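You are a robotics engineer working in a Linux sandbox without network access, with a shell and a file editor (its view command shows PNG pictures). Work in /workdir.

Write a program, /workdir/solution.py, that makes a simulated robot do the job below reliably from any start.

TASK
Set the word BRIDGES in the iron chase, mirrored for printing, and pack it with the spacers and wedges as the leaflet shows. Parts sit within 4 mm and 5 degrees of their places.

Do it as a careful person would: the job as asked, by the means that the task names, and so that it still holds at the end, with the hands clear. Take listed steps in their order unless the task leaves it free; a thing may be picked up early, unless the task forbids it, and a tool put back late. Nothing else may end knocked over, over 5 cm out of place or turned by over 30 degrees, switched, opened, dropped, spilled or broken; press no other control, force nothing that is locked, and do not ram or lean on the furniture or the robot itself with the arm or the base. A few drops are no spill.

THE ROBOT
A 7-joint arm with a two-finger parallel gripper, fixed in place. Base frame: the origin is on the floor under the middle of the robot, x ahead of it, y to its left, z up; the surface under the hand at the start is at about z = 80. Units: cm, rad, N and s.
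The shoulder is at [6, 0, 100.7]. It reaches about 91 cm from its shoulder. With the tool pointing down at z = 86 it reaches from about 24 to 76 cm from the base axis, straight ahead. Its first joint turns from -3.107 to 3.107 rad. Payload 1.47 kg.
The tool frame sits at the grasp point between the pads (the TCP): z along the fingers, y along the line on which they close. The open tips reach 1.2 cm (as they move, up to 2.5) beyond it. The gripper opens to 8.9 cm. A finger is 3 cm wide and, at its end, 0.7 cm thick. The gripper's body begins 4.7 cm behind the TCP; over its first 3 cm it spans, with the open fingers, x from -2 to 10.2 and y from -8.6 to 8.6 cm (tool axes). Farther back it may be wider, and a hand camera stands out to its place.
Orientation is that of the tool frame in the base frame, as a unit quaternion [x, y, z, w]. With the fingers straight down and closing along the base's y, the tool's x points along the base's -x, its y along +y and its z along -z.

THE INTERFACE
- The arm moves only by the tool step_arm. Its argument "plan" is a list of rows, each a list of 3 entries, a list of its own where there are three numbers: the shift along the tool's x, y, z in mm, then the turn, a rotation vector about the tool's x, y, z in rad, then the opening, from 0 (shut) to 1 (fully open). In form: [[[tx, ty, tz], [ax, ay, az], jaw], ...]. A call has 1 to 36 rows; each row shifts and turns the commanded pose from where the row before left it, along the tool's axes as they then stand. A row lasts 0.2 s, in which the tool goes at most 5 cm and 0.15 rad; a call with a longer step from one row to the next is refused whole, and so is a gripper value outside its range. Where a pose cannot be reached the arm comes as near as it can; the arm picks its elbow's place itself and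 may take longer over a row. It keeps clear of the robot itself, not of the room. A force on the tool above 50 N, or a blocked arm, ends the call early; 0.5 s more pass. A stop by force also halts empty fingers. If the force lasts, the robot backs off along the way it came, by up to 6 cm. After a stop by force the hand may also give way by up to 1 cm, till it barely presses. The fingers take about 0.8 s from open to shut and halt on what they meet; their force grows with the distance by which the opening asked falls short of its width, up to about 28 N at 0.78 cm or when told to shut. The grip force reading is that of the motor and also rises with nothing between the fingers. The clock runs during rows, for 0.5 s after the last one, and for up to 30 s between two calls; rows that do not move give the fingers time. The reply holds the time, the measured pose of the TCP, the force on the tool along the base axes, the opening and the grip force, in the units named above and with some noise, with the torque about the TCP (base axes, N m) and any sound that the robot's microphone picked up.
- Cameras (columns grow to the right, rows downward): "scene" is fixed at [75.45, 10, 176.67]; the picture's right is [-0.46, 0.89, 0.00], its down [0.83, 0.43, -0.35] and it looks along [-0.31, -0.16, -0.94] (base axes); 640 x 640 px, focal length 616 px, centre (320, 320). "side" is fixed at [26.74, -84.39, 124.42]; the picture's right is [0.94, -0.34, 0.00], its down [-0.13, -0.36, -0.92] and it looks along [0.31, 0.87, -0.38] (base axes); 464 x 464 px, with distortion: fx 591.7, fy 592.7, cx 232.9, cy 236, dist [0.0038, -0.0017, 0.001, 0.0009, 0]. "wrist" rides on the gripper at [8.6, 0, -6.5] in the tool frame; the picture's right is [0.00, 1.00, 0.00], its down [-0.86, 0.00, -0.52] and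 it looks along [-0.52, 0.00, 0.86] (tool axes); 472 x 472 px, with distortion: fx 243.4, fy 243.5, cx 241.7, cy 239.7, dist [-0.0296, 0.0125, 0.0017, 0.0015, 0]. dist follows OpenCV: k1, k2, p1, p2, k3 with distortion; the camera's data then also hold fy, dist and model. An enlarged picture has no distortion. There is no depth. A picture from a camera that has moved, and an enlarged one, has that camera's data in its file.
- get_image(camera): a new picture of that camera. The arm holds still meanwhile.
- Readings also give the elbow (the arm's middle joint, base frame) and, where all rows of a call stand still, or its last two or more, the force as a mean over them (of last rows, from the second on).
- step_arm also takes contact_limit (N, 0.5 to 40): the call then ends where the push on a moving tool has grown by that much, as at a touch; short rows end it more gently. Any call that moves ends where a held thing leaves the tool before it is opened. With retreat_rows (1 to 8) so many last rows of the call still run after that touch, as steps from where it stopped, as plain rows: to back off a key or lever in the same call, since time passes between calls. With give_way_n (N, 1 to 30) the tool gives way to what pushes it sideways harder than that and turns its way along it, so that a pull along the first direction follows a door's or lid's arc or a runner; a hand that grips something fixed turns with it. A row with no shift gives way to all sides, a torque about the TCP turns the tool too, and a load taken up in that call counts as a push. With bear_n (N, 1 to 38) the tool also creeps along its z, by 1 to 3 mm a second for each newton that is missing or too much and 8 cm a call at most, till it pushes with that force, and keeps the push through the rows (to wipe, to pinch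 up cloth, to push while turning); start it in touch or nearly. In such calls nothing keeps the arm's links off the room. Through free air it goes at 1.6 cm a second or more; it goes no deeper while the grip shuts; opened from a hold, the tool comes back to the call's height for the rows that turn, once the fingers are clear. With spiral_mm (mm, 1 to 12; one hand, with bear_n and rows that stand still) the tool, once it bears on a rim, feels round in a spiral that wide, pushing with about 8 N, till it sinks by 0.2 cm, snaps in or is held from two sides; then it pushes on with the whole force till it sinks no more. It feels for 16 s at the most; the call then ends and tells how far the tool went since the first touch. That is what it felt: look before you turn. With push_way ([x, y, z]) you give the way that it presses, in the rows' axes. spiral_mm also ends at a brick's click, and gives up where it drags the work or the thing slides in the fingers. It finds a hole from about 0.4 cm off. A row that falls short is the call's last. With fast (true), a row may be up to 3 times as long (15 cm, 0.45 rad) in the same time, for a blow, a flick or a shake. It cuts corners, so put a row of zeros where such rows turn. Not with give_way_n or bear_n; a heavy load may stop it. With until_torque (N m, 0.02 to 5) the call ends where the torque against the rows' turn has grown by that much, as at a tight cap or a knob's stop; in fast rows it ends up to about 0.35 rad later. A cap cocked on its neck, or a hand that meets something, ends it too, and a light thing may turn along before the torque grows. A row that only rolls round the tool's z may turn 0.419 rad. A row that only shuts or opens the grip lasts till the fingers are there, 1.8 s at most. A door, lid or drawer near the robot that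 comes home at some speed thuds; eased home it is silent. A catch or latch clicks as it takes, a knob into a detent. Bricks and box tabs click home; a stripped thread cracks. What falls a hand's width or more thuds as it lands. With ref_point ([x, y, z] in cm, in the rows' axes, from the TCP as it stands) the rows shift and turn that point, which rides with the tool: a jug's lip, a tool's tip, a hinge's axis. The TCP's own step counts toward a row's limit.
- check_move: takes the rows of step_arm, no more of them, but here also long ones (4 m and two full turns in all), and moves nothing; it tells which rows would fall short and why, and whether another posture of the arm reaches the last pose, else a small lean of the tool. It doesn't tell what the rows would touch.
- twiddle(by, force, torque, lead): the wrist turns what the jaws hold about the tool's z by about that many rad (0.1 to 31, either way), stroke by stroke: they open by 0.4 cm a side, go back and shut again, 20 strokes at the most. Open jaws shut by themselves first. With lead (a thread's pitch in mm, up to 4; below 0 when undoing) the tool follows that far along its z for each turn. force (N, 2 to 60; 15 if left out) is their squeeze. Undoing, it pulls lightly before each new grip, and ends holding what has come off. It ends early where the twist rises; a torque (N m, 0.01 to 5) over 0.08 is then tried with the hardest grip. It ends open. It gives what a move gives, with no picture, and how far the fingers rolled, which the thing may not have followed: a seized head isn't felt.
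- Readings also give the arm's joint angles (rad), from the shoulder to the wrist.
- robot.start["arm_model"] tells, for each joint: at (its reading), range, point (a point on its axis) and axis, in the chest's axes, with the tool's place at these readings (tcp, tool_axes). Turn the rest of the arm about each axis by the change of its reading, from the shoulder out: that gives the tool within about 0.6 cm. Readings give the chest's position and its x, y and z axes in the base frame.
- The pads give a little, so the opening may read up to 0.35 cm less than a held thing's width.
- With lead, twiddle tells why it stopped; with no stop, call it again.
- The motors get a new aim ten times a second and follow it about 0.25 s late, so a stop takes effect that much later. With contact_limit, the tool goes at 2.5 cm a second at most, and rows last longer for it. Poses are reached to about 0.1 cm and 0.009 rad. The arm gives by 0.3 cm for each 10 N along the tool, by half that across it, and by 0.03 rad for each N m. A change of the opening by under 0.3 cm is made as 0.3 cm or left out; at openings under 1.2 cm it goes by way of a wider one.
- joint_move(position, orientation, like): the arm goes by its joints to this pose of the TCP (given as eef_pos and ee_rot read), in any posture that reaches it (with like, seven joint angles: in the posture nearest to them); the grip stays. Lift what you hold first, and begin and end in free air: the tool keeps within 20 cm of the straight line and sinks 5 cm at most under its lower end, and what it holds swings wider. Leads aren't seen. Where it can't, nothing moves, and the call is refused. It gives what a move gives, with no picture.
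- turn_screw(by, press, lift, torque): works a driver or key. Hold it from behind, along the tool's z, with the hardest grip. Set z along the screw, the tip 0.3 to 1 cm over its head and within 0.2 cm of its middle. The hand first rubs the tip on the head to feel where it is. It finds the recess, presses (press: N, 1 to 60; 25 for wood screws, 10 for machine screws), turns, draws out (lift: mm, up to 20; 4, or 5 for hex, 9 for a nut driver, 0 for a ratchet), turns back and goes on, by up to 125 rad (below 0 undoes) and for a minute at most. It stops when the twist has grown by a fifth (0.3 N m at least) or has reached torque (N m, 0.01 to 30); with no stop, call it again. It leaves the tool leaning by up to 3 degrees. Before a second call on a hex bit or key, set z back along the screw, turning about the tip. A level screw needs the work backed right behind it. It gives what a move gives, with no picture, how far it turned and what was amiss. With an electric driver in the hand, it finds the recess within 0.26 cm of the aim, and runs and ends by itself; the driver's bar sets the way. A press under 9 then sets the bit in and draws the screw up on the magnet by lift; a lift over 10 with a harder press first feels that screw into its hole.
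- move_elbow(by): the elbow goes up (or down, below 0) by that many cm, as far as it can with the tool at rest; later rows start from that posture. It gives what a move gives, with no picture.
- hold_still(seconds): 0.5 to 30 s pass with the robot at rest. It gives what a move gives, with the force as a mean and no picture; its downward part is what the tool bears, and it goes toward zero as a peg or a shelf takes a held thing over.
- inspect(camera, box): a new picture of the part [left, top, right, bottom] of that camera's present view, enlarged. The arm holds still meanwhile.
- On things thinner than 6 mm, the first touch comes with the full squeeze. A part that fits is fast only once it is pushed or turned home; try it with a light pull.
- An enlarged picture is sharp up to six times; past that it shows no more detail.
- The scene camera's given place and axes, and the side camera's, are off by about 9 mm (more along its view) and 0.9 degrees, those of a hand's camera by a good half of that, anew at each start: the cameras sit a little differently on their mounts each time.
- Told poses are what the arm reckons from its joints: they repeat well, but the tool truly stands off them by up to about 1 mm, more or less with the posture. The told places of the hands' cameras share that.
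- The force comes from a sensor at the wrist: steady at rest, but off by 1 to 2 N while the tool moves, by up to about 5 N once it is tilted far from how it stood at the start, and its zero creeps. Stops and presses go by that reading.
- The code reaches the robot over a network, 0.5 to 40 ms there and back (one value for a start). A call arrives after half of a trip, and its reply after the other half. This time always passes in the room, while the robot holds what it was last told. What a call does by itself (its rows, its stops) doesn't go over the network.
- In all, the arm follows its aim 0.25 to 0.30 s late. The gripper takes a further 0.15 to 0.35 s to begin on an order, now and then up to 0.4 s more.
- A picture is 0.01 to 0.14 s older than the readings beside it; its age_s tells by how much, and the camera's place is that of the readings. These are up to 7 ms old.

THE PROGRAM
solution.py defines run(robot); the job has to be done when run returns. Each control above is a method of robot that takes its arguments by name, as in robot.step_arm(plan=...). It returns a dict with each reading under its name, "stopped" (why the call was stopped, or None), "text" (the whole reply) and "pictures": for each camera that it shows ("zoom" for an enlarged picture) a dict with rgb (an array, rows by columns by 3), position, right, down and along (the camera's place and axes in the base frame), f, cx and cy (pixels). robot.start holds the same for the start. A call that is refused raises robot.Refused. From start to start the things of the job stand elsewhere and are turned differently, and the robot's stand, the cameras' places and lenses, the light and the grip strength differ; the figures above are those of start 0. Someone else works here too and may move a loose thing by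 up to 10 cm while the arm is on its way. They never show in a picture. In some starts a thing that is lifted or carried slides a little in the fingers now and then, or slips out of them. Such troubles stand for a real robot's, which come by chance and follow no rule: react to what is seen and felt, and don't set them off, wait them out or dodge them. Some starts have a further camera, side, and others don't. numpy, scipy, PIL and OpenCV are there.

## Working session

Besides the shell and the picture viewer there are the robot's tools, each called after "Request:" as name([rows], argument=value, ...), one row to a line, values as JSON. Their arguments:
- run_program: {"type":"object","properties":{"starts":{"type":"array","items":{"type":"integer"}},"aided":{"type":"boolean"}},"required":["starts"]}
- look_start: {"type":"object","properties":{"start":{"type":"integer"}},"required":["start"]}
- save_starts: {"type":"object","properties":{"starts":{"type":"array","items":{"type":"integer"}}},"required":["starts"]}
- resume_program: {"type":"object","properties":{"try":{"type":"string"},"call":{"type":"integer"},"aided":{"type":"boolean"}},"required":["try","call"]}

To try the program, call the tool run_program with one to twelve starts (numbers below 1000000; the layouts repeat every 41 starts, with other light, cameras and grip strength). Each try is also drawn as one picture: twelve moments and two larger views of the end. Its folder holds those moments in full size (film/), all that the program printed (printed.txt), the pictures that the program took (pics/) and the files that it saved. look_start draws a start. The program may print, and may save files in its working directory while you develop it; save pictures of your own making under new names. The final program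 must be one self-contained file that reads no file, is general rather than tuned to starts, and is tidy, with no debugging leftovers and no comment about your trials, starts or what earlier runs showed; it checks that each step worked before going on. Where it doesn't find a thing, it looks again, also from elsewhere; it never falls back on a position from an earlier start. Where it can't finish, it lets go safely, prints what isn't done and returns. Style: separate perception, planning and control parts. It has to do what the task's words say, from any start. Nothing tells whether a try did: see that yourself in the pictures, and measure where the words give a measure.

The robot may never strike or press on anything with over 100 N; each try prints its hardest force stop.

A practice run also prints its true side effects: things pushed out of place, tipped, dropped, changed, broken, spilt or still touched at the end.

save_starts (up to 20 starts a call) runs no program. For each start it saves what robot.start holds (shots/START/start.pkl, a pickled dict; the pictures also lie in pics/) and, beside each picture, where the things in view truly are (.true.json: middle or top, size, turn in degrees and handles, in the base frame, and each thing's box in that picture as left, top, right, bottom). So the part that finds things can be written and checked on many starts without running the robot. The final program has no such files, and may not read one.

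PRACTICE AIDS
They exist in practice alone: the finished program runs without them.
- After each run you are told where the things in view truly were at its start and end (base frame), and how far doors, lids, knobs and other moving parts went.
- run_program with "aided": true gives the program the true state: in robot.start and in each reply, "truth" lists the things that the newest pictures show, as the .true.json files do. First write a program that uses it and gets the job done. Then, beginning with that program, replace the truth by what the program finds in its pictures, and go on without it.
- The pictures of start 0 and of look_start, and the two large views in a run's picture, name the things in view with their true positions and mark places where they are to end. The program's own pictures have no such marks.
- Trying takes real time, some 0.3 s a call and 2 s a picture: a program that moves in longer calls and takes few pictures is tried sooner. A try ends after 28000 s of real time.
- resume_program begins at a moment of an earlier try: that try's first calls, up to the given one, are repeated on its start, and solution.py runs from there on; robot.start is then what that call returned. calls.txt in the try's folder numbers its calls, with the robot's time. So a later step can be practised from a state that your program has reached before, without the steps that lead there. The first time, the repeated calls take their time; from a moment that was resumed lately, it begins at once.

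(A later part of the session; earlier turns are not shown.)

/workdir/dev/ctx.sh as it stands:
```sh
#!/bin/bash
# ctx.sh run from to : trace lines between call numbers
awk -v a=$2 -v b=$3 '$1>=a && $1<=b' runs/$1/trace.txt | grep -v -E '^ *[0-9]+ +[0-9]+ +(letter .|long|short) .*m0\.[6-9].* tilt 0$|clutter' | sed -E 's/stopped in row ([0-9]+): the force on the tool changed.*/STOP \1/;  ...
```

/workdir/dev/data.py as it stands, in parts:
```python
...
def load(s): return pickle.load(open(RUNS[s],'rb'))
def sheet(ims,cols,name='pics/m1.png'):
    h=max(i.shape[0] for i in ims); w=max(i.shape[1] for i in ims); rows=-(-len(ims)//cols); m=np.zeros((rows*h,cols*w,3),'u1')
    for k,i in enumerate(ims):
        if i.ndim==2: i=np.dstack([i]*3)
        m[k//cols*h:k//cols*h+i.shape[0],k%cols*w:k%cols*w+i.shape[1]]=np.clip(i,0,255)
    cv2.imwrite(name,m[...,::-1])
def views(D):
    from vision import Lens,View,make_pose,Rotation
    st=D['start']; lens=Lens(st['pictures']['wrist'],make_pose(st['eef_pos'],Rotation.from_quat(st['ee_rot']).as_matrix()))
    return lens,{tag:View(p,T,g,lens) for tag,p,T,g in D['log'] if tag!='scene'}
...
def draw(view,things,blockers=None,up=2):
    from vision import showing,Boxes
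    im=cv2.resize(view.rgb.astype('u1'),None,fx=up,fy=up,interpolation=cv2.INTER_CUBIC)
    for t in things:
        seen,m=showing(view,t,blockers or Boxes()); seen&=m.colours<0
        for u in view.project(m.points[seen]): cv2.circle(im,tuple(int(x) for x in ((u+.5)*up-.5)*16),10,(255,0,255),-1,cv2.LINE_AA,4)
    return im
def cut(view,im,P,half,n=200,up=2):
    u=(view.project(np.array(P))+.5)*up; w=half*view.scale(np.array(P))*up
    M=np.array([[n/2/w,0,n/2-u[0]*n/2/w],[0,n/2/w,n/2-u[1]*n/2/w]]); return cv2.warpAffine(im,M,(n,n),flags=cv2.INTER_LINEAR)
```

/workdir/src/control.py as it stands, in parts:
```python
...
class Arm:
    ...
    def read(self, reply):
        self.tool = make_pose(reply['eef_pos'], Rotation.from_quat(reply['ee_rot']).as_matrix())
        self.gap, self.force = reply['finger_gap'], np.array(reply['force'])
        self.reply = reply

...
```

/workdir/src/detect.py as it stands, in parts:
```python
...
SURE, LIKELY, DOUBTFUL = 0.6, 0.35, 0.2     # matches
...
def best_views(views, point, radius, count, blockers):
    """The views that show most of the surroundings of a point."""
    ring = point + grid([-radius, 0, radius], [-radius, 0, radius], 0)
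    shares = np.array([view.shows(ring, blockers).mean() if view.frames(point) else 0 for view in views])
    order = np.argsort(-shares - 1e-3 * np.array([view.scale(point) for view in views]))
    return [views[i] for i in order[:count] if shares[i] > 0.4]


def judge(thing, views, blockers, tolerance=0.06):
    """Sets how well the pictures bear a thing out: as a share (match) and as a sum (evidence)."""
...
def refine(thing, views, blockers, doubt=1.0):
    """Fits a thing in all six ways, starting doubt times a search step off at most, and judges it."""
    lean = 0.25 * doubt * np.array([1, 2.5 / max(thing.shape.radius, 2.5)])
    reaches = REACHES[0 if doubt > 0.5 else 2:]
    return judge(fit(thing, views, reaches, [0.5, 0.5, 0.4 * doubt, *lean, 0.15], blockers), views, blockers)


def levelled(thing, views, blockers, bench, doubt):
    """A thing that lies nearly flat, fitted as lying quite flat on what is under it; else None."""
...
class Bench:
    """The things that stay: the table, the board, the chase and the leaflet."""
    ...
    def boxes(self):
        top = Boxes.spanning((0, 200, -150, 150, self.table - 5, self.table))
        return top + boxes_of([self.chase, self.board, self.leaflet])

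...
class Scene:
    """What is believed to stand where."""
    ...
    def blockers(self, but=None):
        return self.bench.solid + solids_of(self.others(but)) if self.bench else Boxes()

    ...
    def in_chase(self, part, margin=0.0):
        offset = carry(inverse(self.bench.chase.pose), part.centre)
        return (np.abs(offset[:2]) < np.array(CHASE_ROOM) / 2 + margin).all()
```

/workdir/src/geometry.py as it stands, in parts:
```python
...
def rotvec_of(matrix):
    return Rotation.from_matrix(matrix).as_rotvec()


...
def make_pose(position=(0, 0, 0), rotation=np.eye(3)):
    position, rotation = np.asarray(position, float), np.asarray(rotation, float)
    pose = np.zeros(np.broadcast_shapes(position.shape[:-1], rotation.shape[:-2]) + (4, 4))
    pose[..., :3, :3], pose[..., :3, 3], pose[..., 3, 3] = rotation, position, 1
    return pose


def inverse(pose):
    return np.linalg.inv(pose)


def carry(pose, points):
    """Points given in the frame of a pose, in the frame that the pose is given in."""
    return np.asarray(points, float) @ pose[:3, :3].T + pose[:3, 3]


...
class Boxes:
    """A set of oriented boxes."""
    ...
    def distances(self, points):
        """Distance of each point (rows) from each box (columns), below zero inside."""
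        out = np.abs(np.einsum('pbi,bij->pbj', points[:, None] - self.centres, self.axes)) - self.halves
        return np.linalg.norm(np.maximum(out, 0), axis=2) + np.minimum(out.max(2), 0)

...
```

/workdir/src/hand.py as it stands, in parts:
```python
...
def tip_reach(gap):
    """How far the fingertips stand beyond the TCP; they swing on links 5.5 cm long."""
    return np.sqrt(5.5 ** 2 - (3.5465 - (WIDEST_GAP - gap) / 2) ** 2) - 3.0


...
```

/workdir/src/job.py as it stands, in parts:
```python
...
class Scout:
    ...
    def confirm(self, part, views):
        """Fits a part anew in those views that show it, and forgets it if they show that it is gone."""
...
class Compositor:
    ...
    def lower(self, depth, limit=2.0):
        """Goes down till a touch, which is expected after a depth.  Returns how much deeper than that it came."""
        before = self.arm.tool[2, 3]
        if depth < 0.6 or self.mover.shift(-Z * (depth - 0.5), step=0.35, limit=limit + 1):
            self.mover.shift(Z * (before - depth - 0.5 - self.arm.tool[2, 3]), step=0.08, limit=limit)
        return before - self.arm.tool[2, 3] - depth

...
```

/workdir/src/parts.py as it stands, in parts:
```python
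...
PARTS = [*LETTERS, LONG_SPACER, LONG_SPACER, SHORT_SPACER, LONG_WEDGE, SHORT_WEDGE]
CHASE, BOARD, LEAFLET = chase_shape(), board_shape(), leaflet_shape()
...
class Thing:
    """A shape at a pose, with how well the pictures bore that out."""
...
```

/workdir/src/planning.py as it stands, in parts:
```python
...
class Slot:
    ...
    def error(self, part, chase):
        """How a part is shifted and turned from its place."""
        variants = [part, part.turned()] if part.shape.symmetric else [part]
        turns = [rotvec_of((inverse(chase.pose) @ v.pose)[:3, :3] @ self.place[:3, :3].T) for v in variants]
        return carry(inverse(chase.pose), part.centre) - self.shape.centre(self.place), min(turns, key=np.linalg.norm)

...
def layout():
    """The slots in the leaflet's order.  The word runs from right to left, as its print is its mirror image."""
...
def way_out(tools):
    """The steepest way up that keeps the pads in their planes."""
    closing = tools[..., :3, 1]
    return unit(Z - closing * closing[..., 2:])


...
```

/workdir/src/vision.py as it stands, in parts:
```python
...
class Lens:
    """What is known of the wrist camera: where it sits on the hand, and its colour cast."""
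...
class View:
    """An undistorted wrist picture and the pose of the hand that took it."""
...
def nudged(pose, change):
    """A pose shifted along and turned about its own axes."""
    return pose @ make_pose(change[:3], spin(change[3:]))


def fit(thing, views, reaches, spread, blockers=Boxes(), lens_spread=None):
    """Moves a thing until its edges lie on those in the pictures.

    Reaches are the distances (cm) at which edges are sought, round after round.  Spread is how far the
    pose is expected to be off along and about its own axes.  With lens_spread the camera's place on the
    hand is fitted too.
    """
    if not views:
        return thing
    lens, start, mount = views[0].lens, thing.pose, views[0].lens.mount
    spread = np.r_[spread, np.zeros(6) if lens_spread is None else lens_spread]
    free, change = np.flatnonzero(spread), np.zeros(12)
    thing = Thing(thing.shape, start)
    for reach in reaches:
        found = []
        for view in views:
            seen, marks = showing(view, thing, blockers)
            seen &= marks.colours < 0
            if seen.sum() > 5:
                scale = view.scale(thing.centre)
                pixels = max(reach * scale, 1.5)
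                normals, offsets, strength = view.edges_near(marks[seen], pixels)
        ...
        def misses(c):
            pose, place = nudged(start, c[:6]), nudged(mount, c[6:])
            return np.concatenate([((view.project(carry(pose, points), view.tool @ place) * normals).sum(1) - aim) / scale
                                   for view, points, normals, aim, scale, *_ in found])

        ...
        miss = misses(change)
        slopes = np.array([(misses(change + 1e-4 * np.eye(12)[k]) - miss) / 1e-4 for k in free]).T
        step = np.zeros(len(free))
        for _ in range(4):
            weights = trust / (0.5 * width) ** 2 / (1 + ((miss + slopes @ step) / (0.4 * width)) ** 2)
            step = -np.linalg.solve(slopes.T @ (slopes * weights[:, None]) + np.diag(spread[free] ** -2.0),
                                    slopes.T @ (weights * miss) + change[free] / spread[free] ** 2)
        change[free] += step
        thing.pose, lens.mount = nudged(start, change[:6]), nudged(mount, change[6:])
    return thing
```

```bash
cd /workdir && ls dev runs | head -80; cat dev/data.py; grep -h ' held ' runs/013_start*/trace.txt | sed -E 's/ +/ /g' | awk '{print}' | python3 -c "
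import sys,re
for l in sys.stdin:
    m=re.findall(r'\[([^\]]*)\]',l); v=[[float(x) for x in s.split()] for s in m]
    if max(map(abs,v[0]))>.12 or max(map(abs,v[1]))>1.5 or max(map(abs,v[3]))>.15: print(l.strip()[:170])
"
```

```text
dev:
base0.py
cal0.py
cal1.py
cal2.py
ctx.sh
data.py
e1.py
e2.py
e3.py
e4.py
e5.py
ext.py
fake.py
glyphmasks.pkl
mont.py
mounts.pkl
scenes.pkl
scenes.py
t1.py
t2.py
t3.py
t4.py
t5.py
t6.py
t7.py
tools_truth.py
trace.py
v1.py

runs:
002_start1
003_start1
004_start0
005_start0
006_start0
007_start0
008_start8
009_start8
010_start0
010_start10
010_start11
010_start13
010_start14
010_start17
010_start19
010_start2
010_start4
010_start9
011_start17
012_start17
013_start0
013_start13
013_start17
013_start2
import pickle,glob,sys,time
sys.path.insert(0,'src'); sys.path.insert(0,'dev')
import numpy as np, cv2
np.set_printoptions(precision=2,suppress=True,linewidth=200)
RUNS={int(f.split('start')[1].split('/')[0]):f for f in sorted(glob.glob('runs/0*/survey.pkl'))}
def load(s): return pickle.load(open(RUNS[s],'rb'))
def sheet(ims,cols,name='pics/m1.png'):
    h=max(i.shape[0] for i in ims); w=max(i.shape[1] for i in ims); rows=-(-len(ims)//cols); m=np.zeros((rows*h,cols*w,3),'u1')
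    for k,i in enumerate(ims):
        if i.ndim==2: i=np.dstack([i]*3)
        m[k//cols*h:k//cols*h+i.shape[0],k%cols*w:k%cols*w+i.shape[1]]=np.clip(i,0,255)
    cv2.imwrite(name,m[...,::-1])
def views(D):
    from vision import Lens,View,make_pose,Rotation
    st=D['start']; lens=Lens(st['pictures']['wrist'],make_pose(st['eef_pos'],Rotation.from_quat(st['ee_rot']).as_matrix()))
    return lens,{tag:View(p,T,g,lens) for tag,p,T,g in D['log'] if tag!='scene'}
def true_thing(t):
    import parts as P
    n=t['name']; S={s.name.lower():s for s in P.LETTERS+[P.LONG_SPACER,P.SHORT_SPACER,P.LONG_WEDGE,P.SHORT_WEDGE]}
    S.update({'iron chase':P.CHASE,'typesetting board':P.BOARD})
    s=S.get(n.replace(' block',''))
    if n=='printing forme leaflet': return P.Thing(P.LEAFLET,P.make_pose([t['centre'][0]-9.65,t['centre'][1],80],P.spin(P.Z*np.radians(t['yaw']))))
    if s is None: return None
    T=P.Thing(s,P.make_pose([*t['centre'][:2],t['foot_top_z'][0]],P.spin(P.Z*np.radians(t['yaw'])))); T.t=t; return T
def truths(D): return [x for l in D['truth'].values() for x in map(true_thing,l) if x]
def draw(view,things,blockers=None,up=2):
    from vision import showing,Boxes
    im=cv2.resize(view.rgb.astype('u1'),None,fx=up,fy=up,interpolation=cv2.INTER_CUBIC)
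    for t in things:
        seen,m=showing(view,t,blockers or Boxes()); seen&=m.colours<0
        for u in view.project(m.points[seen]): cv2.circle(im,tuple(int(x) for x in ((u+.5)*up-.5)*16),10,(255,0,255),-1,cv2.LINE_AA,4)
    return im
def cut(view,im,P,half,n=200,up=2):
    u=(view.project(np.array(P))+.5)*up; w=half*view.scale(np.array(P))*up
    M=np.array([[n/2/w,0,n/2-u[0]*n/2/w],[0,n/2/w,n/2-u[1]*n/2/w]]); return cv2.warpAffine(im,M,(n,n),flags=cv2.INTER_LINEAR)Traceback (most recent call last):
  File "<string>", line 4, in <module>
    m=re.findall(r'\[([^\]]*)\]',l); v=[[float(x) for x in s.split()] for s in m]
                                         ~~~~~^^^
ValueError: could not convert string to float: '52.3,'
```

```bash
cd /workdir && dev/ctx.sh 013_start0 145 185 190; echo ...; dev/ctx.sh 013_start0 455 495 190; echo ...; dev/ctx.sh 013_start2 105 150 190; sed -n '155,160p;463,468p' runs/013_start0/calls.txt | cut -c1-200
```

```text
 147 169 letter B [49.55 14.4 82.73] yaw -86 tilt 0 m0.84/29 true-off [-0.05 -0. 0.03] yaw -86.0 tilt 0 2 views
 147 169 pick letter B
 153 178 > 12r lim 4 at [49.5, 14.8, 85.18] F [0.1, -0.4, -0.2] gap 5.14 
 155 180 gap 4.0 open 5.2 stance [49.52 14.83 88.16 1.64 -0. 0. ] q [-0.7 0.1 1. 2.2 -0.2 0.9 -1.2]
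 155 180 set_in letter B
 157 182 > 16r lim None at [52.3, 2.93, 88.54] F [0.3, -0.1, -0.3] gap 0.0 stopped in row 7: the held thing left the tool; the commanded pose is now the measured one
 158 183 SETBACK the letter B slipped out
 158 183 SETBACK the letter B slipped out
 158 183 recover letter B
 159 184 survey
...
 460 594 > 11r lim 4 at [55.93, -32.75, 84.59] F [-0.3, -0.4, 0.2] gap 2.48 
 462 597 gap 1.33 open 2.5 stance [ 55.89 -32.77 87.65 -1.57 0. -0. ] q [-0.5 0.5 -0.1 1.6 0. 1. 1. ]
 462 597 put_down
 463 597 held [0.02 0. 0.01] [ 0. -0.1 -0. ] long spacer [ 55.94 -32.82 85.47] yaw 90 tilt 0 m0.91/9 true-off [-0.06 -0.02 1.87] yaw -90.0 tilt 5
 465 598 > 25r lim None at [55.95, -32.73, 88.27] F [-0.2, -0.1, 0.0] gap 0.0 stopped in row 1: the held thing left the tool; the commanded pose is now the measured one
 466 598 SETBACK the long spacer slipped out
 466 598 SETBACK the long spacer slipped out
 466 598 SETBACK the long spacer slipped out
 466 598 recover long spacer
 467 600 survey
 494 618 letter I [ 58.03 -13.46 83.12] yaw -90 tilt 9 m0.57/9 true-off [-0.07 -0.36 0.02] yaw 90.0 tilt 0
 494 618 long spacer [ 53.93 -32.75 82.28] yaw 91 tilt 91 m0.81/22 true-off [-0.07 -0.05 0.18] yaw -89.0 tilt 90
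 494 618 advance letter I letter I
 494 618 examine letter I
...
 107 123 long spacer [ 65.65 -27.7 82.31] yaw 90 tilt 0 m0.86/24 true-off [0.05 0.1 0.01] yaw -90.0 tilt 0 2 views
 107 123 pick long spacer
 113 133 > 11r lim 4 at [65.64, -27.67, 84.89] F [-0.1, 0.2, 0.0] gap 2.49 
 115 135 gap 1.29 open 2.5 stance [ 65.65 -27.67 87.92 1.57 0. -0. ] q [-0.7 0.8 0.3 1.2 -0.3 1.2 -1.9]
 115 135 set_in far spacer
 117 138 > 14r lim None at [64.11, -6.01, 88.66] F [0.1, 0.0, 0.0] gap 0.0 stopped in row 11: the held thing left the tool; the commanded pose is now the measured one
 118 139 SETBACK the long spacer slipped out
 118 139 SETBACK the long spacer slipped out
 118 139 recover long spacer
 119 140 survey
 137 154 short wedge [ 54.39 -21.52 83.38] yaw 162 tilt 2 m0.58/6 true-off [-0.01 0.08 -0.02] yaw 163.0 tilt 0
 137 154 letter D [47.75 29.4 81.96] yaw 86 tilt 27 m0.71/23 true-off [-0.05 0. 0.06] yaw 86.0 tilt 26
 137 154 long spacer [ 63.56 -11.25 83.39] yaw 85 tilt 4 m0.87/18 true-off [ 0.06 0.05 -0.01] yaw -95.0 tilt 4
 137 154 check_forme
 143 161 chase True [0.01 0.02] -0.0 m0.83
 143 161 FORME far spacer 7.27,-2.21,z0.71 [ 1. -4. -5.] NOT
 143 161 advance far spacer long spacer
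 143 161 examine long spacer
 149 166 long spacer [ 63.53 -11.27 83.45] yaw 85 tilt 5 m0.81/19 true-off [0.03 0.03 0.05] yaw -95.0 tilt 4 2 views
 149 166 pick long spacer
155 180.4 s step_arm
156 180.5 s check_move
157 182.1 s step_arm
158 182.9 s step_arm
159 184.2 s step_arm
160 184.3 s check_move
463 596.9 s inspect
464 597.0 s check_move
465 597.6 s step_arm
466 598.4 s step_arm
467 599.7 s step_arm
468 599.8 s check_move
```

```bash
cd /workdir && cat > dev/replay.py <<'EOF'
"""Replay helpers: views.pkl of a traced run -> View objects, scenes, truths"""
from data import *
from planning import *
def records(run): return pickle.load(open(f'runs/{run}/views.pkl','rb'))
def lens_of(r):
    L=Lens.__new__(Lens); L.told=r['told']; L.mount=r['mount'].copy(); L.white=r['white']; L.focal=243.4; L.centre=np.array([241.7,239.7]); L.size=np.array([472,472]); return L
def view_of(r,lens=None):
    p=dict(r['pic']); p['rgb']=cv2.imdecode(p['rgb'],1); v=View(p,r['tool'],r['gap'],lens or lens_of(r)); v.call=r['call']; return v
def views_of(rs):
    L=lens_of(rs[-1]); return [view_of(r,L) for r in rs]
def scene_of(r):
    s=Scene(Bench(*[Thing(sh,p.copy()) for sh,p in zip((CHASE,BOARD,LEAFLET),r['bench'])])); s.parts=[Thing(PARTS[i],p.copy()) for i,p in r['parts']]; return s
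def between_calls(R,a,b): return [r for r in R if a<=r['call']<=b]
def off(t,r):
    c=r['truth'].get(t.shape.name.lower(),[])
    if not c: return None
    x=min(c,key=lambda x:np.linalg.norm(t.centre-x['centre'])); return t.centre-x['centre']
def named(s,n): return [p for p in s.parts if p.shape.name==n]
EOF
cat > /tmp/a.py <<'EOF'
import sys; sys.path.insert(0,'dev')
from replay import *
R=records('013_start2'); rs=between_calls(R,406,411); V=views_of(rs); s=scene_of(between_calls(R,412,425)[0]); D=named(s,'letter D')[0]
print(off(D,rs[-1]), [r['call'] for r in rs], rs[-1]['truth']['letter d'])
s0=scene_of(rs[0]); D0=named(s0,'letter D')[0]; print(off(D0,rs[-1]), judge(D0,V,s0.blockers(D0)).match)
ims=[cut(v,draw(v,[d],s.blockers(D)),D.centre,5,400) for d in (D,D0) for v in V]
sheet(ims,4)
EOF
python3 /tmp/a.py; grep -h ' held ' runs/013_start*/trace.txt | sed -E 's/ +/ /g' | python3 -c "
import sys,re
for l in sys.stdin:
    m=re.findall(r'\[([^\]]*)\]',l)
    if len(m)<4: continue
    v=[[float(x) for x in s.split()] for s in m]
    if max(map(abs,v[0]))>.12 or max(map(abs,v[1]))>1.5 or max(map(abs,v[3]))>.15: print(l.strip()[:170])
"; grep FORME runs/013_start2/trace.txt | sed -n 4,8p | cut -c1-200
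```

```text
[ 0.75 -0.01 -0.06] [408, 411] [{'name': 'letter d block', 'centre': [62.1, -6.0, 83.1], 'size': [2.8, 4.0, 2.3], 'yaw': -90.0, 'tilt': 0, 'foot_top_z': [81.9, 84.2]}]
[ 1.01 -0.03 -0.09] 0.2772617727731411
247 287 held [0.07 0. 0.08] [ 0. -0.2 0. ] letter R [ 56.88 -14.45 85.86] yaw -90 tilt 0 m0.59/13 true-off [-0.02 -0.05 0.16] yaw -90.0 tilt 1
424 538 held [-0.05 0. 0.23] [ 0. -1.4 0. ] letter E [56.8 -4.94 85.89] yaw -90 tilt 1 m0.71/18 true-off [-0. -0.04 0.09] yaw -90.0 tilt 2
463 597 held [0.02 0. 0.01] [ 0. -0.1 -0. ] long spacer [ 55.94 -32.82 85.47] yaw 90 tilt 0 m0.91/9 true-off [-0.06 -0.02 1.87] yaw -90.0 tilt 5
602 765 held [-0.31 0. 0.25] [-0. 0.1 -0. ] short spacer [56.76 -1.14 85.5 ] yaw 0 tilt 0 m0.83/8 true-off [-0.04 -0.34 -0.2 ] yaw -180.0 tilt 0
604 766 held [-0. 0. 0.] [-0. 0. -0.] short spacer [56.77 -1.13 88.49] yaw 0 tilt 0 m0.71/7 true-off [-0.03 -0.33 -0.21] yaw -180.0 tilt 0
490 668 held [-0.34 -0. 0.31] [0. 0.3 0. ] short spacer [56.86 3.85 85.28] yaw 0 tilt 0 m0.75/7 true-off [ 0.06 -0.35 -0.32] yaw 0.0 tilt 0
492 670 held [-0.01 -0. 0. ] [ 0. -0. -0.] short spacer [56.88 3.77 88.31] yaw 0 tilt 0 m0.61/5 true-off [-0.02 -0.33 -0.29] yaw 0.0 tilt 0
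516 703 held [-0.2 -0. 0.17] [ 0. -1.6 -0. ] short spacer [57.02 3.87 85.53] yaw -0 tilt 2 m0.75/7 true-off [ 0.02 -0.23 -0.17] yaw 0.0 tilt 0
424 578 held [-0.11 0. 0.09] [-0. -2.1 -0. ] short spacer [51.98 -0.67 85.58] yaw -0 tilt 2 m0.89/10 true-off [-0.02 0.03 -0.02] yaw 180.0 tilt 0
289 357 held [-0.03 -0. -0.04] [-0. 0.2 0. ] letter I [61.82 -7.43 85.92] yaw -90 tilt 0 m0.19/-4 true-off [0.02 0.07 0.22] yaw -90.0 tilt 1
353 441 held [-0.06 0. 0.18] [ 0. -1.9 0. ] letter D [61.78 -5.32 85.78] yaw -90 tilt 2 m0.66/18 true-off [-0.02 0.08 -0.02] yaw -90.0 tilt 1
722 949 held [-0.19 0. 0.11] [0. 0.3 0. ] short wedge [63.14 4.99 87.11] yaw 0 tilt 12 m0.65/6 true-off [ 0.04 -0.11 -0.19] yaw 180.0 tilt 12
 259   317   FORME far spacer 0.06,0.03 | B -0.06,0.03 | R -0.05,-0.55 NOT
 272   333   FORME far spacer 0.08,0.05 | B -0.01,0.03 | R -0.05,0.03
 310   381   FORME far spacer 0.06,0.03 | B -0.04,0.03 | R -0.07,0.03 | I -0.44,-0.28 m0.56 NOT
 323   397   FORME far spacer 0.07,0.03 | B -0.03,0.03 | R -0.08,0.03 | I -0.45,0.03 NOT
 336   416   FORME far spacer 0.05,0.03 | B -0.03,0.02 | R -0.03,0.03 | I -0.00,0.03
```

View /workdir/pics/m1.png

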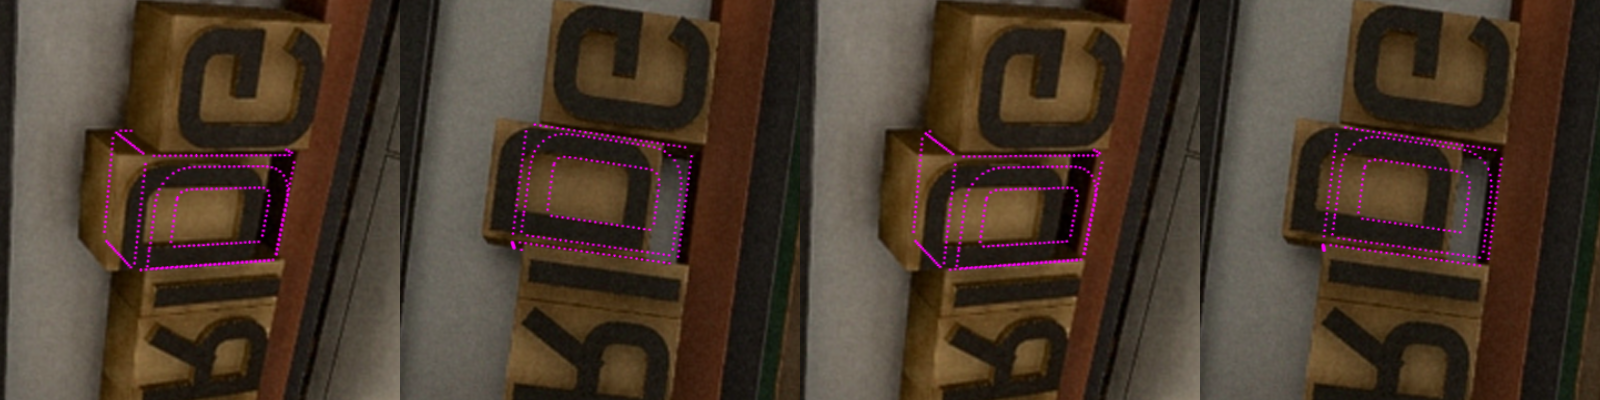

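```bash
cd /workdir && dev/ctx.sh 013_start2 350 378 200; grep -h -E 'lim (1.2|2) ' runs/013_start{2,17}/trace.txt | sed -E 's/ +/ /g' | grep 'gap 0.0' | cut -c1-200 | head -24
```

```text
 350 434 gap 3.99 open 5.2 stance [46.66 29.12 87.05 1.5 -0.03 -0.46] q [-0.5 0.2 1.2 2.3 -1. 0.6 -0. ]
 350 434 set_in letter D
 353 441 held [-0.06 0. 0.18] [ 0. -1.9 0. ] letter D [61.78 -5.32 85.78] yaw -90 tilt 2 m0.66/18 true-off [-0.02 0.08 -0.02] yaw -90.0 tilt 1
 353 441 chase True [-0. 0.04] 0.1 m0.81
 355 445 > 11r lim 2.5 at [61.85, -4.9, 86.15] F [0.3, -0.2, -0.2] gap 3.99 
 356 446 > 5r lim 2 at [61.87, -4.9, 85.82] F [0.4, 0.2, -0.3] gap 3.99 
 357 449 > 11r lim 1.3 at [61.88, -5.55, 85.8] F [0.3, 0.0, -0.4] gap 3.99 
 358 451 > 11r lim 2.0 at [61.87, -5.55, 85.59] F [0.3, 0.0, 0.2] gap 3.99 STOP 6
 361 454 snug letter D letter D
 361 454 push letter D
 365 459 > 8r lim 3 at [58.09, -5.98, 85.54] F [0.2, -0.1, -0.1] gap 0.0 
 366 460 > 8r lim 2 at [58.61, -6.0, 85.59] F [0.2, 0.0, 0.0] gap 0.0 STOP 5
 367 462 check_forme
 373 467 chase True [ 0.01 -0.07] -0.0 m0.88
 373 467 FORME far spacer 0.07,0.02 | B 0.02,0.02 | R 0.03,0.03 | I 0.05,0.04 | D 0.04,0.00
 373 467 advance letter G letter G
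 373 467 examine letter G
 175 202 > 11r lim 2 at [63.42, -4.11, 84.69] F [-0.1, 0.0, -0.1] gap 0.0 
 176 205 > 24r lim 1.2 at [63.8, -4.11, 84.68] F [0.0, 0.0, 0.0] gap 0.0 stopped in row 10: the force on the tool changed by as much as was asked; the commanded pose now lies on the r
 213 255 > 8r lim 2 at [59.54, -12.71, 85.46] F [0.1, 0.1, -0.2] gap 0.0 
 214 257 > 24r lim 1.2 at [59.84, -12.69, 85.48] F [-0.2, 0.3, 0.0] gap 0.0 stopped in row 7: the force on the tool changed by as much as was asked; the commanded pose now lies on the ro
 251 310 > 8r lim 2 at [59.45, -9.98, 85.59] F [0.0, -0.1, 1.4] gap 0.0 
 252 311 > 24r lim 1.2 at [59.5, -10.01, 85.59] F [0.1, -0.3, 0.3] gap 0.0 stopped in row 3: the force on the tool changed by as much as was asked; the commanded pose now lies on the ro
 264 325 > 5r lim 2 at [59.42, -9.96, 85.49] F [0.2, 0.1, -0.2] gap 0.0 
 265 327 > 23r lim 1.2 at [59.81, -9.94, 85.49] F [-1.1, 0.3, 0.3] gap 0.0 stopped in row 9: the force on the tool changed by as much as was asked; the commanded pose now lies on the ro
 303 375 > 8r lim 2 at [59.49, -7.48, 85.57] F [0.1, 0.0, -0.2] gap 0.0 stopped in row 8: the force on the tool changed by as much as was asked; the commanded pose now lies on the ro
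 315 389 > 3r lim 2 at [59.4, -7.55, 85.54] F [0.4, 0.1, -0.4] gap 0.0 
 316 391 > 24r lim 1.2 at [59.83, -7.55, 85.56] F [-0.1, -0.1, -0.2] gap 0.0 stopped in row 9: the force on the tool changed by as much as was asked; the commanded pose now lies on the ro
 328 404 > 3r lim 2 at [63.17, -4.74, 85.52] F [0.4, 0.1, -0.1] gap 0.0 
 329 410 > 24r lim 1.2 at [63.14, -5.87, 85.47] F [0.3, 0.3, -0.3] gap 0.0 
 366 460 > 8r lim 2 at [58.61, -6.0, 85.59] F [0.2, 0.0, 0.0] gap 0.0 stopped in row 5: the force on the tool changed by as much as was asked; the commanded pose now lies on the ro
 403 512 > 8r lim 2 at [59.41, -3.09, 85.54] F [0.2, 0.1, -0.2] gap 0.0 
 404 515 > 24r lim 1.2 at [59.82, -3.05, 85.58] F [-0.5, 0.3, -0.2] gap 0.0 stopped in row 10: the force on the tool changed by as much as was asked; the commanded pose now lies on the r
 510 656 > 8r lim 2 at [59.4, -0.55, 85.49] F [0.1, 0.4, -0.2] gap 0.0 
 511 658 > 24r lim 1.2 at [59.83, -0.56, 85.58] F [0.2, 0.3, -0.1] gap 0.0 stopped in row 11: the force on the tool changed by as much as was asked; the commanded pose now lies on the r
 526 682 > 3r lim 2 at [59.19, -5.95, 85.58] F [0.3, 0.0, 0.5] gap 0.0 stopped in row 3: the force on the tool changed by as much as was asked; the commanded pose now lies on the ro
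 563 735 > 8r lim 2 at [59.45, 1.71, 85.5] F [0.0, 0.2, -0.3] gap 0.0 
 564 738 > 23r lim 1.2 at [59.8, 1.75, 85.51] F [-0.1, 0.5, -0.3] gap 0.0 stopped in row 10: the force on the tool changed by as much as was asked; the commanded pose now lies on the r
 587 766 > 4r lim 2 at [59.47, -6.04, 85.57] F [0.0, 0.3, -0.2] gap 0.0 stopped in row 4: the force on the tool changed by as much as was asked; the commanded pose now lies on the ro
 624 817 > 8r lim 2 at [59.48, 3.61, 85.5] F [0.0, 0.2, -0.3] gap 0.0 
 625 822 > 23r lim 1.2 at [60.49, 3.61, 85.54] F [-0.4, 0.4, -0.2] gap 0.0 stopped in row 22: the force on the tool changed by as much as was asked; the commanded pose now lies on the r
```

```bash
cd /workdir && cat > dev/t8.py <<'EOF'
"""flat vs free matches of parts in the chase, from check_forme views"""
from replay import *
import collections
def work(run):
    R=records(run); out=[]
    idx=[i for i in range(len(R)-2) if R[i]['radius']==12.5 and R[i+1]['radius']==12.5 and R[i+1]['call']-R[i]['call']<5]
    for i in idx:
        V=views_of(R[i:i+2]); s=scene_of(R[i+2])
        for p in s.parts:
            if s.in_chase(p):
                b=s.blockers(p); vs=best_views(V,p.centre+.5*Z,min(p.shape.radius,3),4,b)
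                if len(vs)<2: out.append((run,R[i]['call'],p.shape.name,-1,-1,9,9)); continue
                fr=refine(p,vs,b,.4); fl=levelled(p,vs,b,s.bench,.4)
                o=off(fl or fr,R[i+1]); 
                out.append((run,R[i]['call'],p.shape.name,fl.match if fl else 0,fr.match,np.abs(o).max(),np.abs(off(fr,R[i+1])).max()))
    return out
if __name__=='__main__':
    import multiprocessing as mp
    out=sum(mp.Pool(2).map(work,sys.argv[1:]),[]); pickle.dump(out,open('/tmp/t8.pkl','wb'))
    by=collections.defaultdict(list)
    for o in out: by[o[2]].append(o)
    for n,l in by.items():
        a=np.array([o[3:] for o in l]); g=a[a[:,2]<.2]
        print(n,len(a),'noview',(a[:,0]<0).sum(),'flat',np.percentile(g[:,0],[0,5,50]),'free-flat',np.percentile(g[:,1]-g[:,0],[50,95,100]),'off',np.percentile(g[:,2],[50,100]))
    for o in out:
        if .2<=o[5]<9: print(o[:3],np.array(o[3:]))
EOF
time python3 dev/t8.py 013_start0 013_start2 013_start13 013_start17
```

```text
long spacer 89 noview 0 flat [0.   0.67 0.8 ] free-flat [0.   0.12 0.81] off [0.05 0.1 ]
letter B 63 noview 5 flat [0.61 0.65 0.71] free-flat [0.01 0.05 0.06] off [0.06 0.12]
letter R 59 noview 0 flat [0.7  0.73 0.77] free-flat [0.01 0.03 0.03] off [0.06 0.11]
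letter I 54 noview 2 flat [0.65 0.68 0.75] free-flat [0.01 0.04 0.05] off [0.08 0.12]
letter D 48 noview 0 flat [0.72 0.73 0.78] free-flat [0.01 0.03 0.04] off [0.05 0.1 ]
letter G 44 noview 0 flat [0.66 0.69 0.72] free-flat [0.   0.01 0.03] off [0.06 0.11]
letter E 36 noview 0 flat [0.71 0.73 0.78] free-flat [0.01 0.03 0.03] off [0.06 0.11]
letter S 30 noview 0 flat [0.72 0.75 0.77] free-flat [0.01 0.01 0.02] off [0.05 0.13]
short spacer 24 noview 22 flat [0.79 0.79 0.81] free-flat [0.03 0.04 0.05] off [0.07 0.09]
long wedge 17 noview 0 flat [0.74 0.74 0.77] free-flat [0.01 0.01 0.01] off [0.07 0.09]
short wedge 14 noview 8 flat [0.32 0.34 0.4 ] free-flat [0.04 0.16 0.19] off [0.03 0.13]
('013_start0', 442, 'long spacer') [0.75 0.8  0.25 0.17]
('013_start2', 256, 'letter R') [0.31 0.32 0.55 0.53]
('013_start2', 307, 'letter I') [0.47 0.47 0.58 0.58]
('013_start2', 320, 'letter I') [0.12 0.16 0.37 0.29]
('013_start2', 370, 'letter D') [0.25 0.25 1.22 1.23]
('013_start2', 408, 'letter D') [0.36 0.37 0.75 0.76]
('013_start2', 422, 'letter D') [0.34 0.37 0.74 0.76]
('013_start2', 433, 'letter D') [0.37 0.37 0.76 0.74]
('013_start2', 444, 'letter D') [0.35 0.38 0.68 0.66]
('013_start2', 455, 'letter D') [0.36 0.36 0.7  0.71]
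('013_start2', 515, 'letter D') [0.32 0.35 0.79 0.74]
('013_start2', 530, 'letter D') [0.36 0.38 0.68 0.65]
('013_start2', 568, 'letter D') [0.37 0.41 0.63 0.62]
('013_start2', 579, 'letter D') [0.31 0.31 0.8  0.78]
('013_start2', 591, 'letter D') [0.37 0.39 0.57 0.57]
('013_start2', 629, 'letter D') [0.39 0.41 0.58 0.56]
('013_start17', 214, 'letter R') [0.25 0.25 0.79 0.75]
('013_start17', 252, 'letter R') [0.25 0.27 0.55 0.56]
('013_start17', 290, 'letter R') [0.25 0.24 0.69 0.67]
('013_start17', 328, 'letter R') [0.24 0.24 0.73 0.72]
('013_start17', 366, 'letter R') [0.25 0.22 0.6  0.61]
('013_start17', 404, 'letter R') [0.25 0.22 0.6  0.63]
('013_start17', 442, 'letter R') [0.23 0.24 0.72 0.69]
real	0m21.374s
user	0m36.637s
sys	0m0.254s
```

```bash
cd /workdir && cat > /tmp/a.py <<'EOF'
import sys; sys.path.insert(0,'dev')
from replay import *
ims=[]
for run in ('013_start13','013_start17','013_start2'):
    R=records(run); rs=[r for r in R if r['radius']==12.5][-2:]; V=views_of(rs); s=scene_of(rs[-1]); p=named(s,'short wedge')[0]; b=s.blockers(p)
    fr=refine(p,V,b,.4); fl=levelled(p,V,b,s.bench,.4)
    print(run,fl.match,fr.match,off(fl,rs[-1]),off(fr,rs[-1]),np.degrees(rotvec_of(fl.pose[:3,:3].T@fr.pose[:3,:3])),rs[-1]['truth']['short wedge'], layout()[-1].error(fr,s.bench.chase))
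    ims+=[cut(v,draw(v,[d],b,3),p.centre,3.2,330,3) for d in (fl,fr) for v in V]
sheet(ims,4)
EOF
python3 /tmp/a.py
```

```text
013_start13 0.5654946858567658 0.5974804251498648 [ 0.02 -0.03  0.01] [ 0.   -0.06  0.04] [-0.93 -0.87 -0.63] [{'name': 'short wedge', 'centre': [58.2, 5.2, 83.8], 'size': [3.8, 1.5, 3.9], 'yaw': 0.0, 'tilt': 0, 'foot_top_z': [81.9, 85.8]}] (array([-0.02,  0.06,  0.05]), array([ 0.02, -0.02, -0.01]))
013_start17 0.46111803446414146 0.5825115764828317 [-0.01  0.05  0.01] [-0.    0.07 -0.01] [-1.43 -0.3  -0.18] [{'name': 'short wedge', 'centre': [52.9, 0.1, 83.8], 'size': [3.8, 1.5, 3.9], 'yaw': -180.0, 'tilt': 0, 'foot_top_z': [81.9, 85.8]}] (array([-0.04, -0.21, -0.01]), array([ 0.01, -0.03,  0.  ]))
013_start2 0.45144183238332486 0.4896071862298201 [ 0.02  0.05 -0.  ] [ 0.03  0.08 -0.05] [-1.65 -0.23 -0.06] [{'name': 'short wedge', 'centre': [62.9, 5.2, 83.8], 'size': [3.8, 1.5, 3.9], 'yaw': -180.0, 'tilt': 0, 'foot_top_z': [81.9, 85.8]}] (array([-0.08, -0.17, -0.04]), array([ 0.  , -0.03, -0.  ]))
```

View /workdir/pics/m1.png

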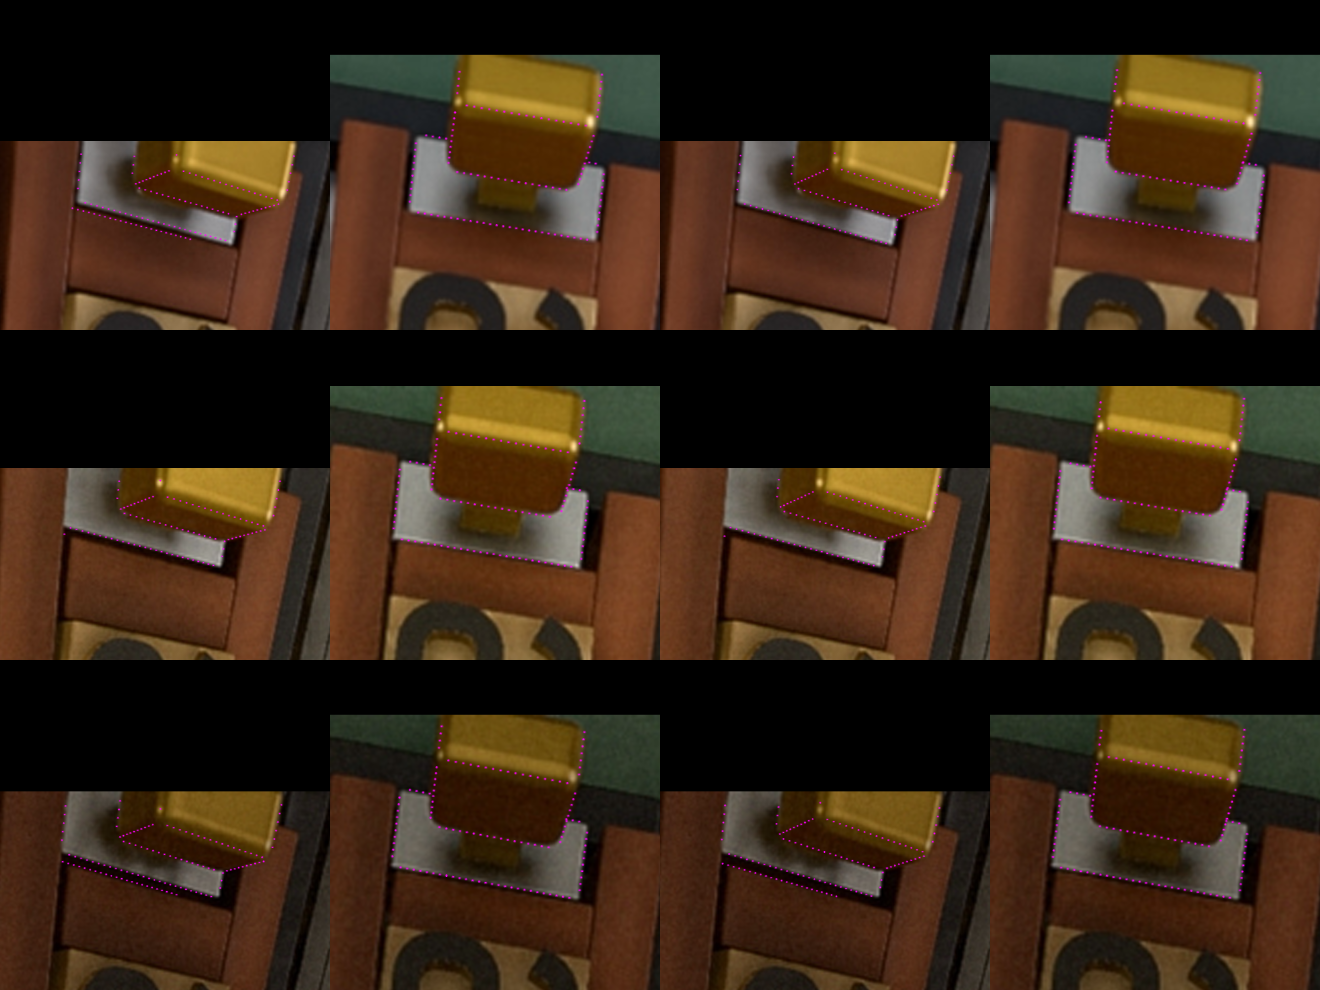

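```bash
cd /workdir
python3 - <<'EOF'
import re
p='/workdir/src/vision.py'; s=open(p).read()
s=s.replace('''def fit(thing, views, reaches, spread, blockers=Boxes(), lens_spread=None):
    """Moves a thing until its edges lie on those in the pictures.

    Reaches are the distances (cm) at which edges are sought, round after round.  Spread is how far the
    pose is expected to be off along and about its own axes.  With lens_spread the camera's place on the
    hand is fitted too.
    """
    if not views:
        return thing
    lens, start, mount = views[0].lens, thing.pose, views[0].lens.mount
''','''def fit(thing, views, reaches, spread, blockers=Boxes(), frame=None, lens_spread=None):
    """Moves a thing until its edges lie on those in the pictures.

    Reaches are the distances (cm) at which edges are sought, round after round.  Spread is how far the
    pose is expected to be off along and about the axes of a frame, its own unless given.  With lens_spread
    the camera's place on the hand is fitted too.
    """
    if not views:
        return thing
    lens, mount, frame = views[0].lens, views[0].lens.mount, thing.pose if frame is None else frame
    start = inverse(frame) @ thing.pose
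''')
s=s.replace("    thing = Thing(thing.shape, start)\n","    thing = Thing(thing.shape, thing.pose)\n")
s=s.replace("pose, place = nudged(start, c[:6]), nudged(mount, c[6:])","pose, place = nudged(frame, c[:6]) @ start, nudged(mount, c[6:])")
s=s.replace("thing.pose, lens.mount = nudged(start, change[:6]), nudged(mount, change[6:])","thing.pose, lens.mount = nudged(frame, change[:6]) @ start, nudged(mount, change[6:])")
open(p,'w').write(s)
EOF
cat > dev/t9.py <<'EOF'
"""in-hand fits"""
from replay import *
for run in sys.argv[1:]:
    R=records(run); calls={int(l.split()[0]) for l in open(f'runs/{run}/trace.txt') if ' held ' in l}
    for r in R:
        if r['call'] in calls:
            v=view_of(r); s=scene_of(r); p=min(s.parts,key=lambda p:p.boxes.distances(carry(r['tool'],Z*1.8)[None]).min())
            c=v.tool[:3,1]; up=way_out(v.tool); fr=make_pose(carry(v.tool,Z*(tip_reach(r['gap'])-.4)),np.array([np.cross(c,up),c,up]).T)
            res=[judge(fit(p,[v],re_,sp,frame=fr),[v],Boxes()) for re_,sp in (([.15,.1],[.02,0,.06,0,.01,0]),([.7,.5,.35,.25,.15,.1],[.0,0,.5,0,.15,0]),([.7,.5,.35,.25,.15,.1],[.5,0,.5,0,.15,0]))]
            if max(np.abs(off(t,r)).max() for t in res+[p])>.14 or np.ptp([t.match for t in res])>.08 or res[0].match<.5:
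                print(run[4:],r['call'],p.shape.name,off(p,r),*[f'| {t.match:.2f} {off(t,r)}' for t in res])
EOF
python3 dev/t9.py 013_start0 013_start2 013_start13 013_start17
```

```text
start0 247 letter R [-0.02 -0.12  0.24] | 0.56 [-0.02 -0.11  0.12] | 0.63 [-0.02 -0.12  0.06] | 0.63 [-0.02 -0.12  0.06]
start0 285 letter I [-0.06 -0.07  0.07] | 0.56 [-0.06 -0.08  0.14] | 0.56 [-0.06 -0.07  0.15] | 0.56 [-0.06 -0.1   0.13]
start0 348 letter D [ 0.03 -0.03  0.07] | 0.73 [ 0.03 -0.02  0.12] | 0.73 [ 0.03 -0.02  0.14] | 0.73 [0.03 0.03 0.1 ]
start0 424 letter E [-0.   -0.09  0.32] | 0.46 [-0.   -0.09  0.24] | 0.71 [-0.   -0.08  0.13] | 0.72 [-0.   -0.04  0.08]
start0 463 long spacer [-0.06  0.    1.89] | 0.90 [-0.06 -0.01  1.88] | 0.88 [-0.06  0.    1.89] | 0.92 [-0.06 -0.03  1.82]
start0 602 short spacer [-0.04 -0.03  0.05] | 0.72 [-0.04 -0.04  0.07] | 0.72 [-0.04 -0.04  0.09] | 0.83 [-0.04 -0.35 -0.2 ]
start0 604 short spacer [-0.03 -0.33 -0.21] | 0.71 [-0.03 -0.33 -0.21] | 0.71 [-0.03 -0.33 -0.21] | 0.70 [-0.03 -0.41 -0.27]
start0 628 short spacer [ 0.   -0.08  0.01] | 0.73 [ 0.   -0.09  0.05] | 0.74 [ 0.   -0.09  0.07] | 0.82 [ 0.   -0.32 -0.16]
start0 711 long spacer [-0.03 -0.04  0.05] | 0.84 [-0.02 -0.03  0.05] | 0.83 [-0.03 -0.04  0.  ] | 0.93 [ 0.    0.01 -0.04]
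start0 758 long spacer [-0.   -0.09  0.03] | 0.84 [ 0.   -0.09  0.04] | 0.83 [-0.   -0.09  0.06] | 0.94 [ 0.02 -0.05  0.01]
start2 200 letter B [0.07 0.1  0.01] | 0.48 [0.07 0.1  0.06] | 0.47 [0.07 0.11 0.06] | 0.48 [0.07 0.05 0.02]
start2 289 letter I [0.02 0.1  0.19] | 0.18 [0.02 0.09 0.23] | 0.21 [0.02 0.19 0.14] | 0.27 [0.02 0.52 0.47]
start2 353 letter D [-0.02  0.02  0.17] | 0.53 [-0.02  0.02  0.05] | 0.62 [-0.02  0.03  0.03] | 0.64 [-0.02  0.08 -0.02]
start2 550 letter S [-0.04  0.05 -0.03] | 0.48 [-0.04  0.05 -0.02] | 0.48 [-0.04  0.05 -0.02] | 0.48 [-0.04  0.04 -0.02]
start2 722 short wedge [ 0.02  0.08 -0.08] | 0.54 [ 0.02  0.07 -0.06] | 0.62 [ 0.01  0.06 -0.01] | 0.64 [ 0.04 -0.11 -0.18]
start13 118 long spacer [ 0.   -0.06  0.05] | 0.90 [ 0.   -0.06  0.04] | 0.90 [ 0.   -0.06 -0.07] | 0.96 [ 0.   -0.01 -0.2 ]
start13 158 letter B [ 0.01  0.02 -0.  ] | 0.63 [0.01 0.03 0.04] | 0.62 [0.01 0.02 0.06] | 0.68 [ 0.01  0.14 -0.08]
start13 314 letter D [0.01 0.03 0.06] | 0.92 [0.01 0.03 0.07] | 0.93 [0.01 0.03 0.21] | 0.93 [0.02 0.03 0.2 ]
start13 338 letter D [-0.   -0.09  0.  ] | 0.60 [-0.   -0.08  0.02] | 0.61 [-0.   -0.08  0.06] | 0.69 [-0.    0.07 -0.13]
start13 376 letter G [ 0.02 -0.02 -0.02] | 0.64 [ 0.02 -0.03  0.02] | 0.64 [ 0.02 -0.02  0.03] | 0.68 [ 0.02 -0.16 -0.1 ]
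start13 490 short spacer [ 0.06 -0.   -0.01] | 0.62 [ 0.06 -0.01  0.01] | 0.62 [ 0.06 -0.03  0.04] | 0.75 [ 0.06 -0.34 -0.32]
start13 492 short spacer [-0.02 -0.33 -0.28] | 0.60 [-0.02 -0.33 -0.28] | 0.61 [-0.02 -0.34 -0.29] | 0.60 [-0.02 -0.39 -0.34]
start13 516 short spacer [ 0.02 -0.03 -0.  ] | 0.64 [ 0.02 -0.03 -0.  ] | 0.70 [ 0.02 -0.06  0.01] | 0.74 [ 0.02 -0.24 -0.18]
start13 554 long spacer [ 0.04 -0.03  0.06] | 0.79 [ 0.04 -0.04  0.03] | 0.93 [ 0.04 -0.04 -0.2 ] | 0.94 [ 0.04 -0.04 -0.2 ]
start13 592 long wedge [-0.01 -0.03 -0.07] | 0.63 [-0.01 -0.04 -0.05] | 0.63 [-0.01 -0.07  0.11] | 0.70 [-0.01 -0.1  -0.15]
start17 424 short spacer [-0.02 -0.08  0.07] | 0.79 [-0.02 -0.07  0.07] | 0.85 [-0.02 -0.04  0.08] | 0.89 [-0.02  0.04 -0.04]
start17 538 short wedge [-0.02  0.05 -0.07] | 0.62 [-0.02  0.05 -0.06] | 0.64 [-0.02  0.07 -0.08] | 0.71 [-0.05 -0.07  0.07]
```

```bash
cd /workdir && dev/ctx.sh 013_start2 289 304 150; dev/ctx.sh 013_start17 198 218 150; grep -h 'lim 1.3' runs/013_start*/trace.txt | grep -c stopped;  grep -h 'lim 1.3' runs/013_start*/trace.txt | wc -l
```

```text
 289 357 held [-0.03 -0. -0.04] [-0. 0.2 0. ] letter I [61.82 -7.43 85.92] yaw -90 tilt 0 m0.19/-4 true-off [0.02 0.07 0.22] yaw -90.0 tilt 1
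 289 357 chase True [-0.01 -0.04] -0.0 m0.73
 291 360 > 11r lim 2.5 at [61.87, -6.34, 85.89] F [0.4, 0.0, -0.4] gap 3.99 
 292 362 > 4r lim 2 at [61.91, -6.34, 85.7] F [0.3, -0.2, -0.1] gap 3.99 
 293 363 > 12r lim 1.3 at [61.92, -6.44, 85.67] F [0.1, -0.1, 0.0] gap 3.99 STOP 4
 295 365 > 12r lim 2.0 at [61.94, -6.43, 85.67] F [0.3, 0.1, 0.2] gap 3.99 STOP 3
 298 368 snug letter I letter I
 298 368 push letter I
 302 373 > 8r lim 3 at [58.12, -7.52, 85.53] F [0.4, -0.1, -0.1] gap 0.0 
 303 375 > 8r lim 2 at [59.49, -7.48, 85.57] F [0.1, 0.0, -0.2] gap 0.0 STOP 8
 304 377 check_forme
 199 258 > 11r lim 2.5 at [51.86, -14.03, 86.09] F [-0.1, 0.1, 0.1] gap 4.0 
 200 260 > 4r lim 2 at [51.84, -14.03, 85.71] F [0.1, 0.5, -0.1] gap 4.0 
 201 262 > 11r lim 1.3 at [51.86, -14.63, 85.81] F [-0.2, 0.2, 0.2] gap 4.0 
 202 264 > 12r lim 2.0 at [51.87, -14.61, 85.56] F [0.5, 0.3, 0.8] gap 4.0 STOP 5
 205 267 snug letter R letter R
 205 267 push letter R
 209 272 > 8r lim 3 at [48.09, -14.97, 85.53] F [0.3, 0.3, 0.3] gap 0.0 
 210 274 > 8r lim 2 at [49.11, -14.98, 85.6] F [0.2, 0.4, 0.7] gap 0.0 STOP 7
 211 275 check_forme
 217 280 chase True [ 0. -0.07] 0.0 m0.90
 217 280 FORME far spacer 0.06,0.01 | B -0.05,0.01 | R -0.05,0.00
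 217 280 advance letter I letter I
 217 280 examine letter I
12
43
```

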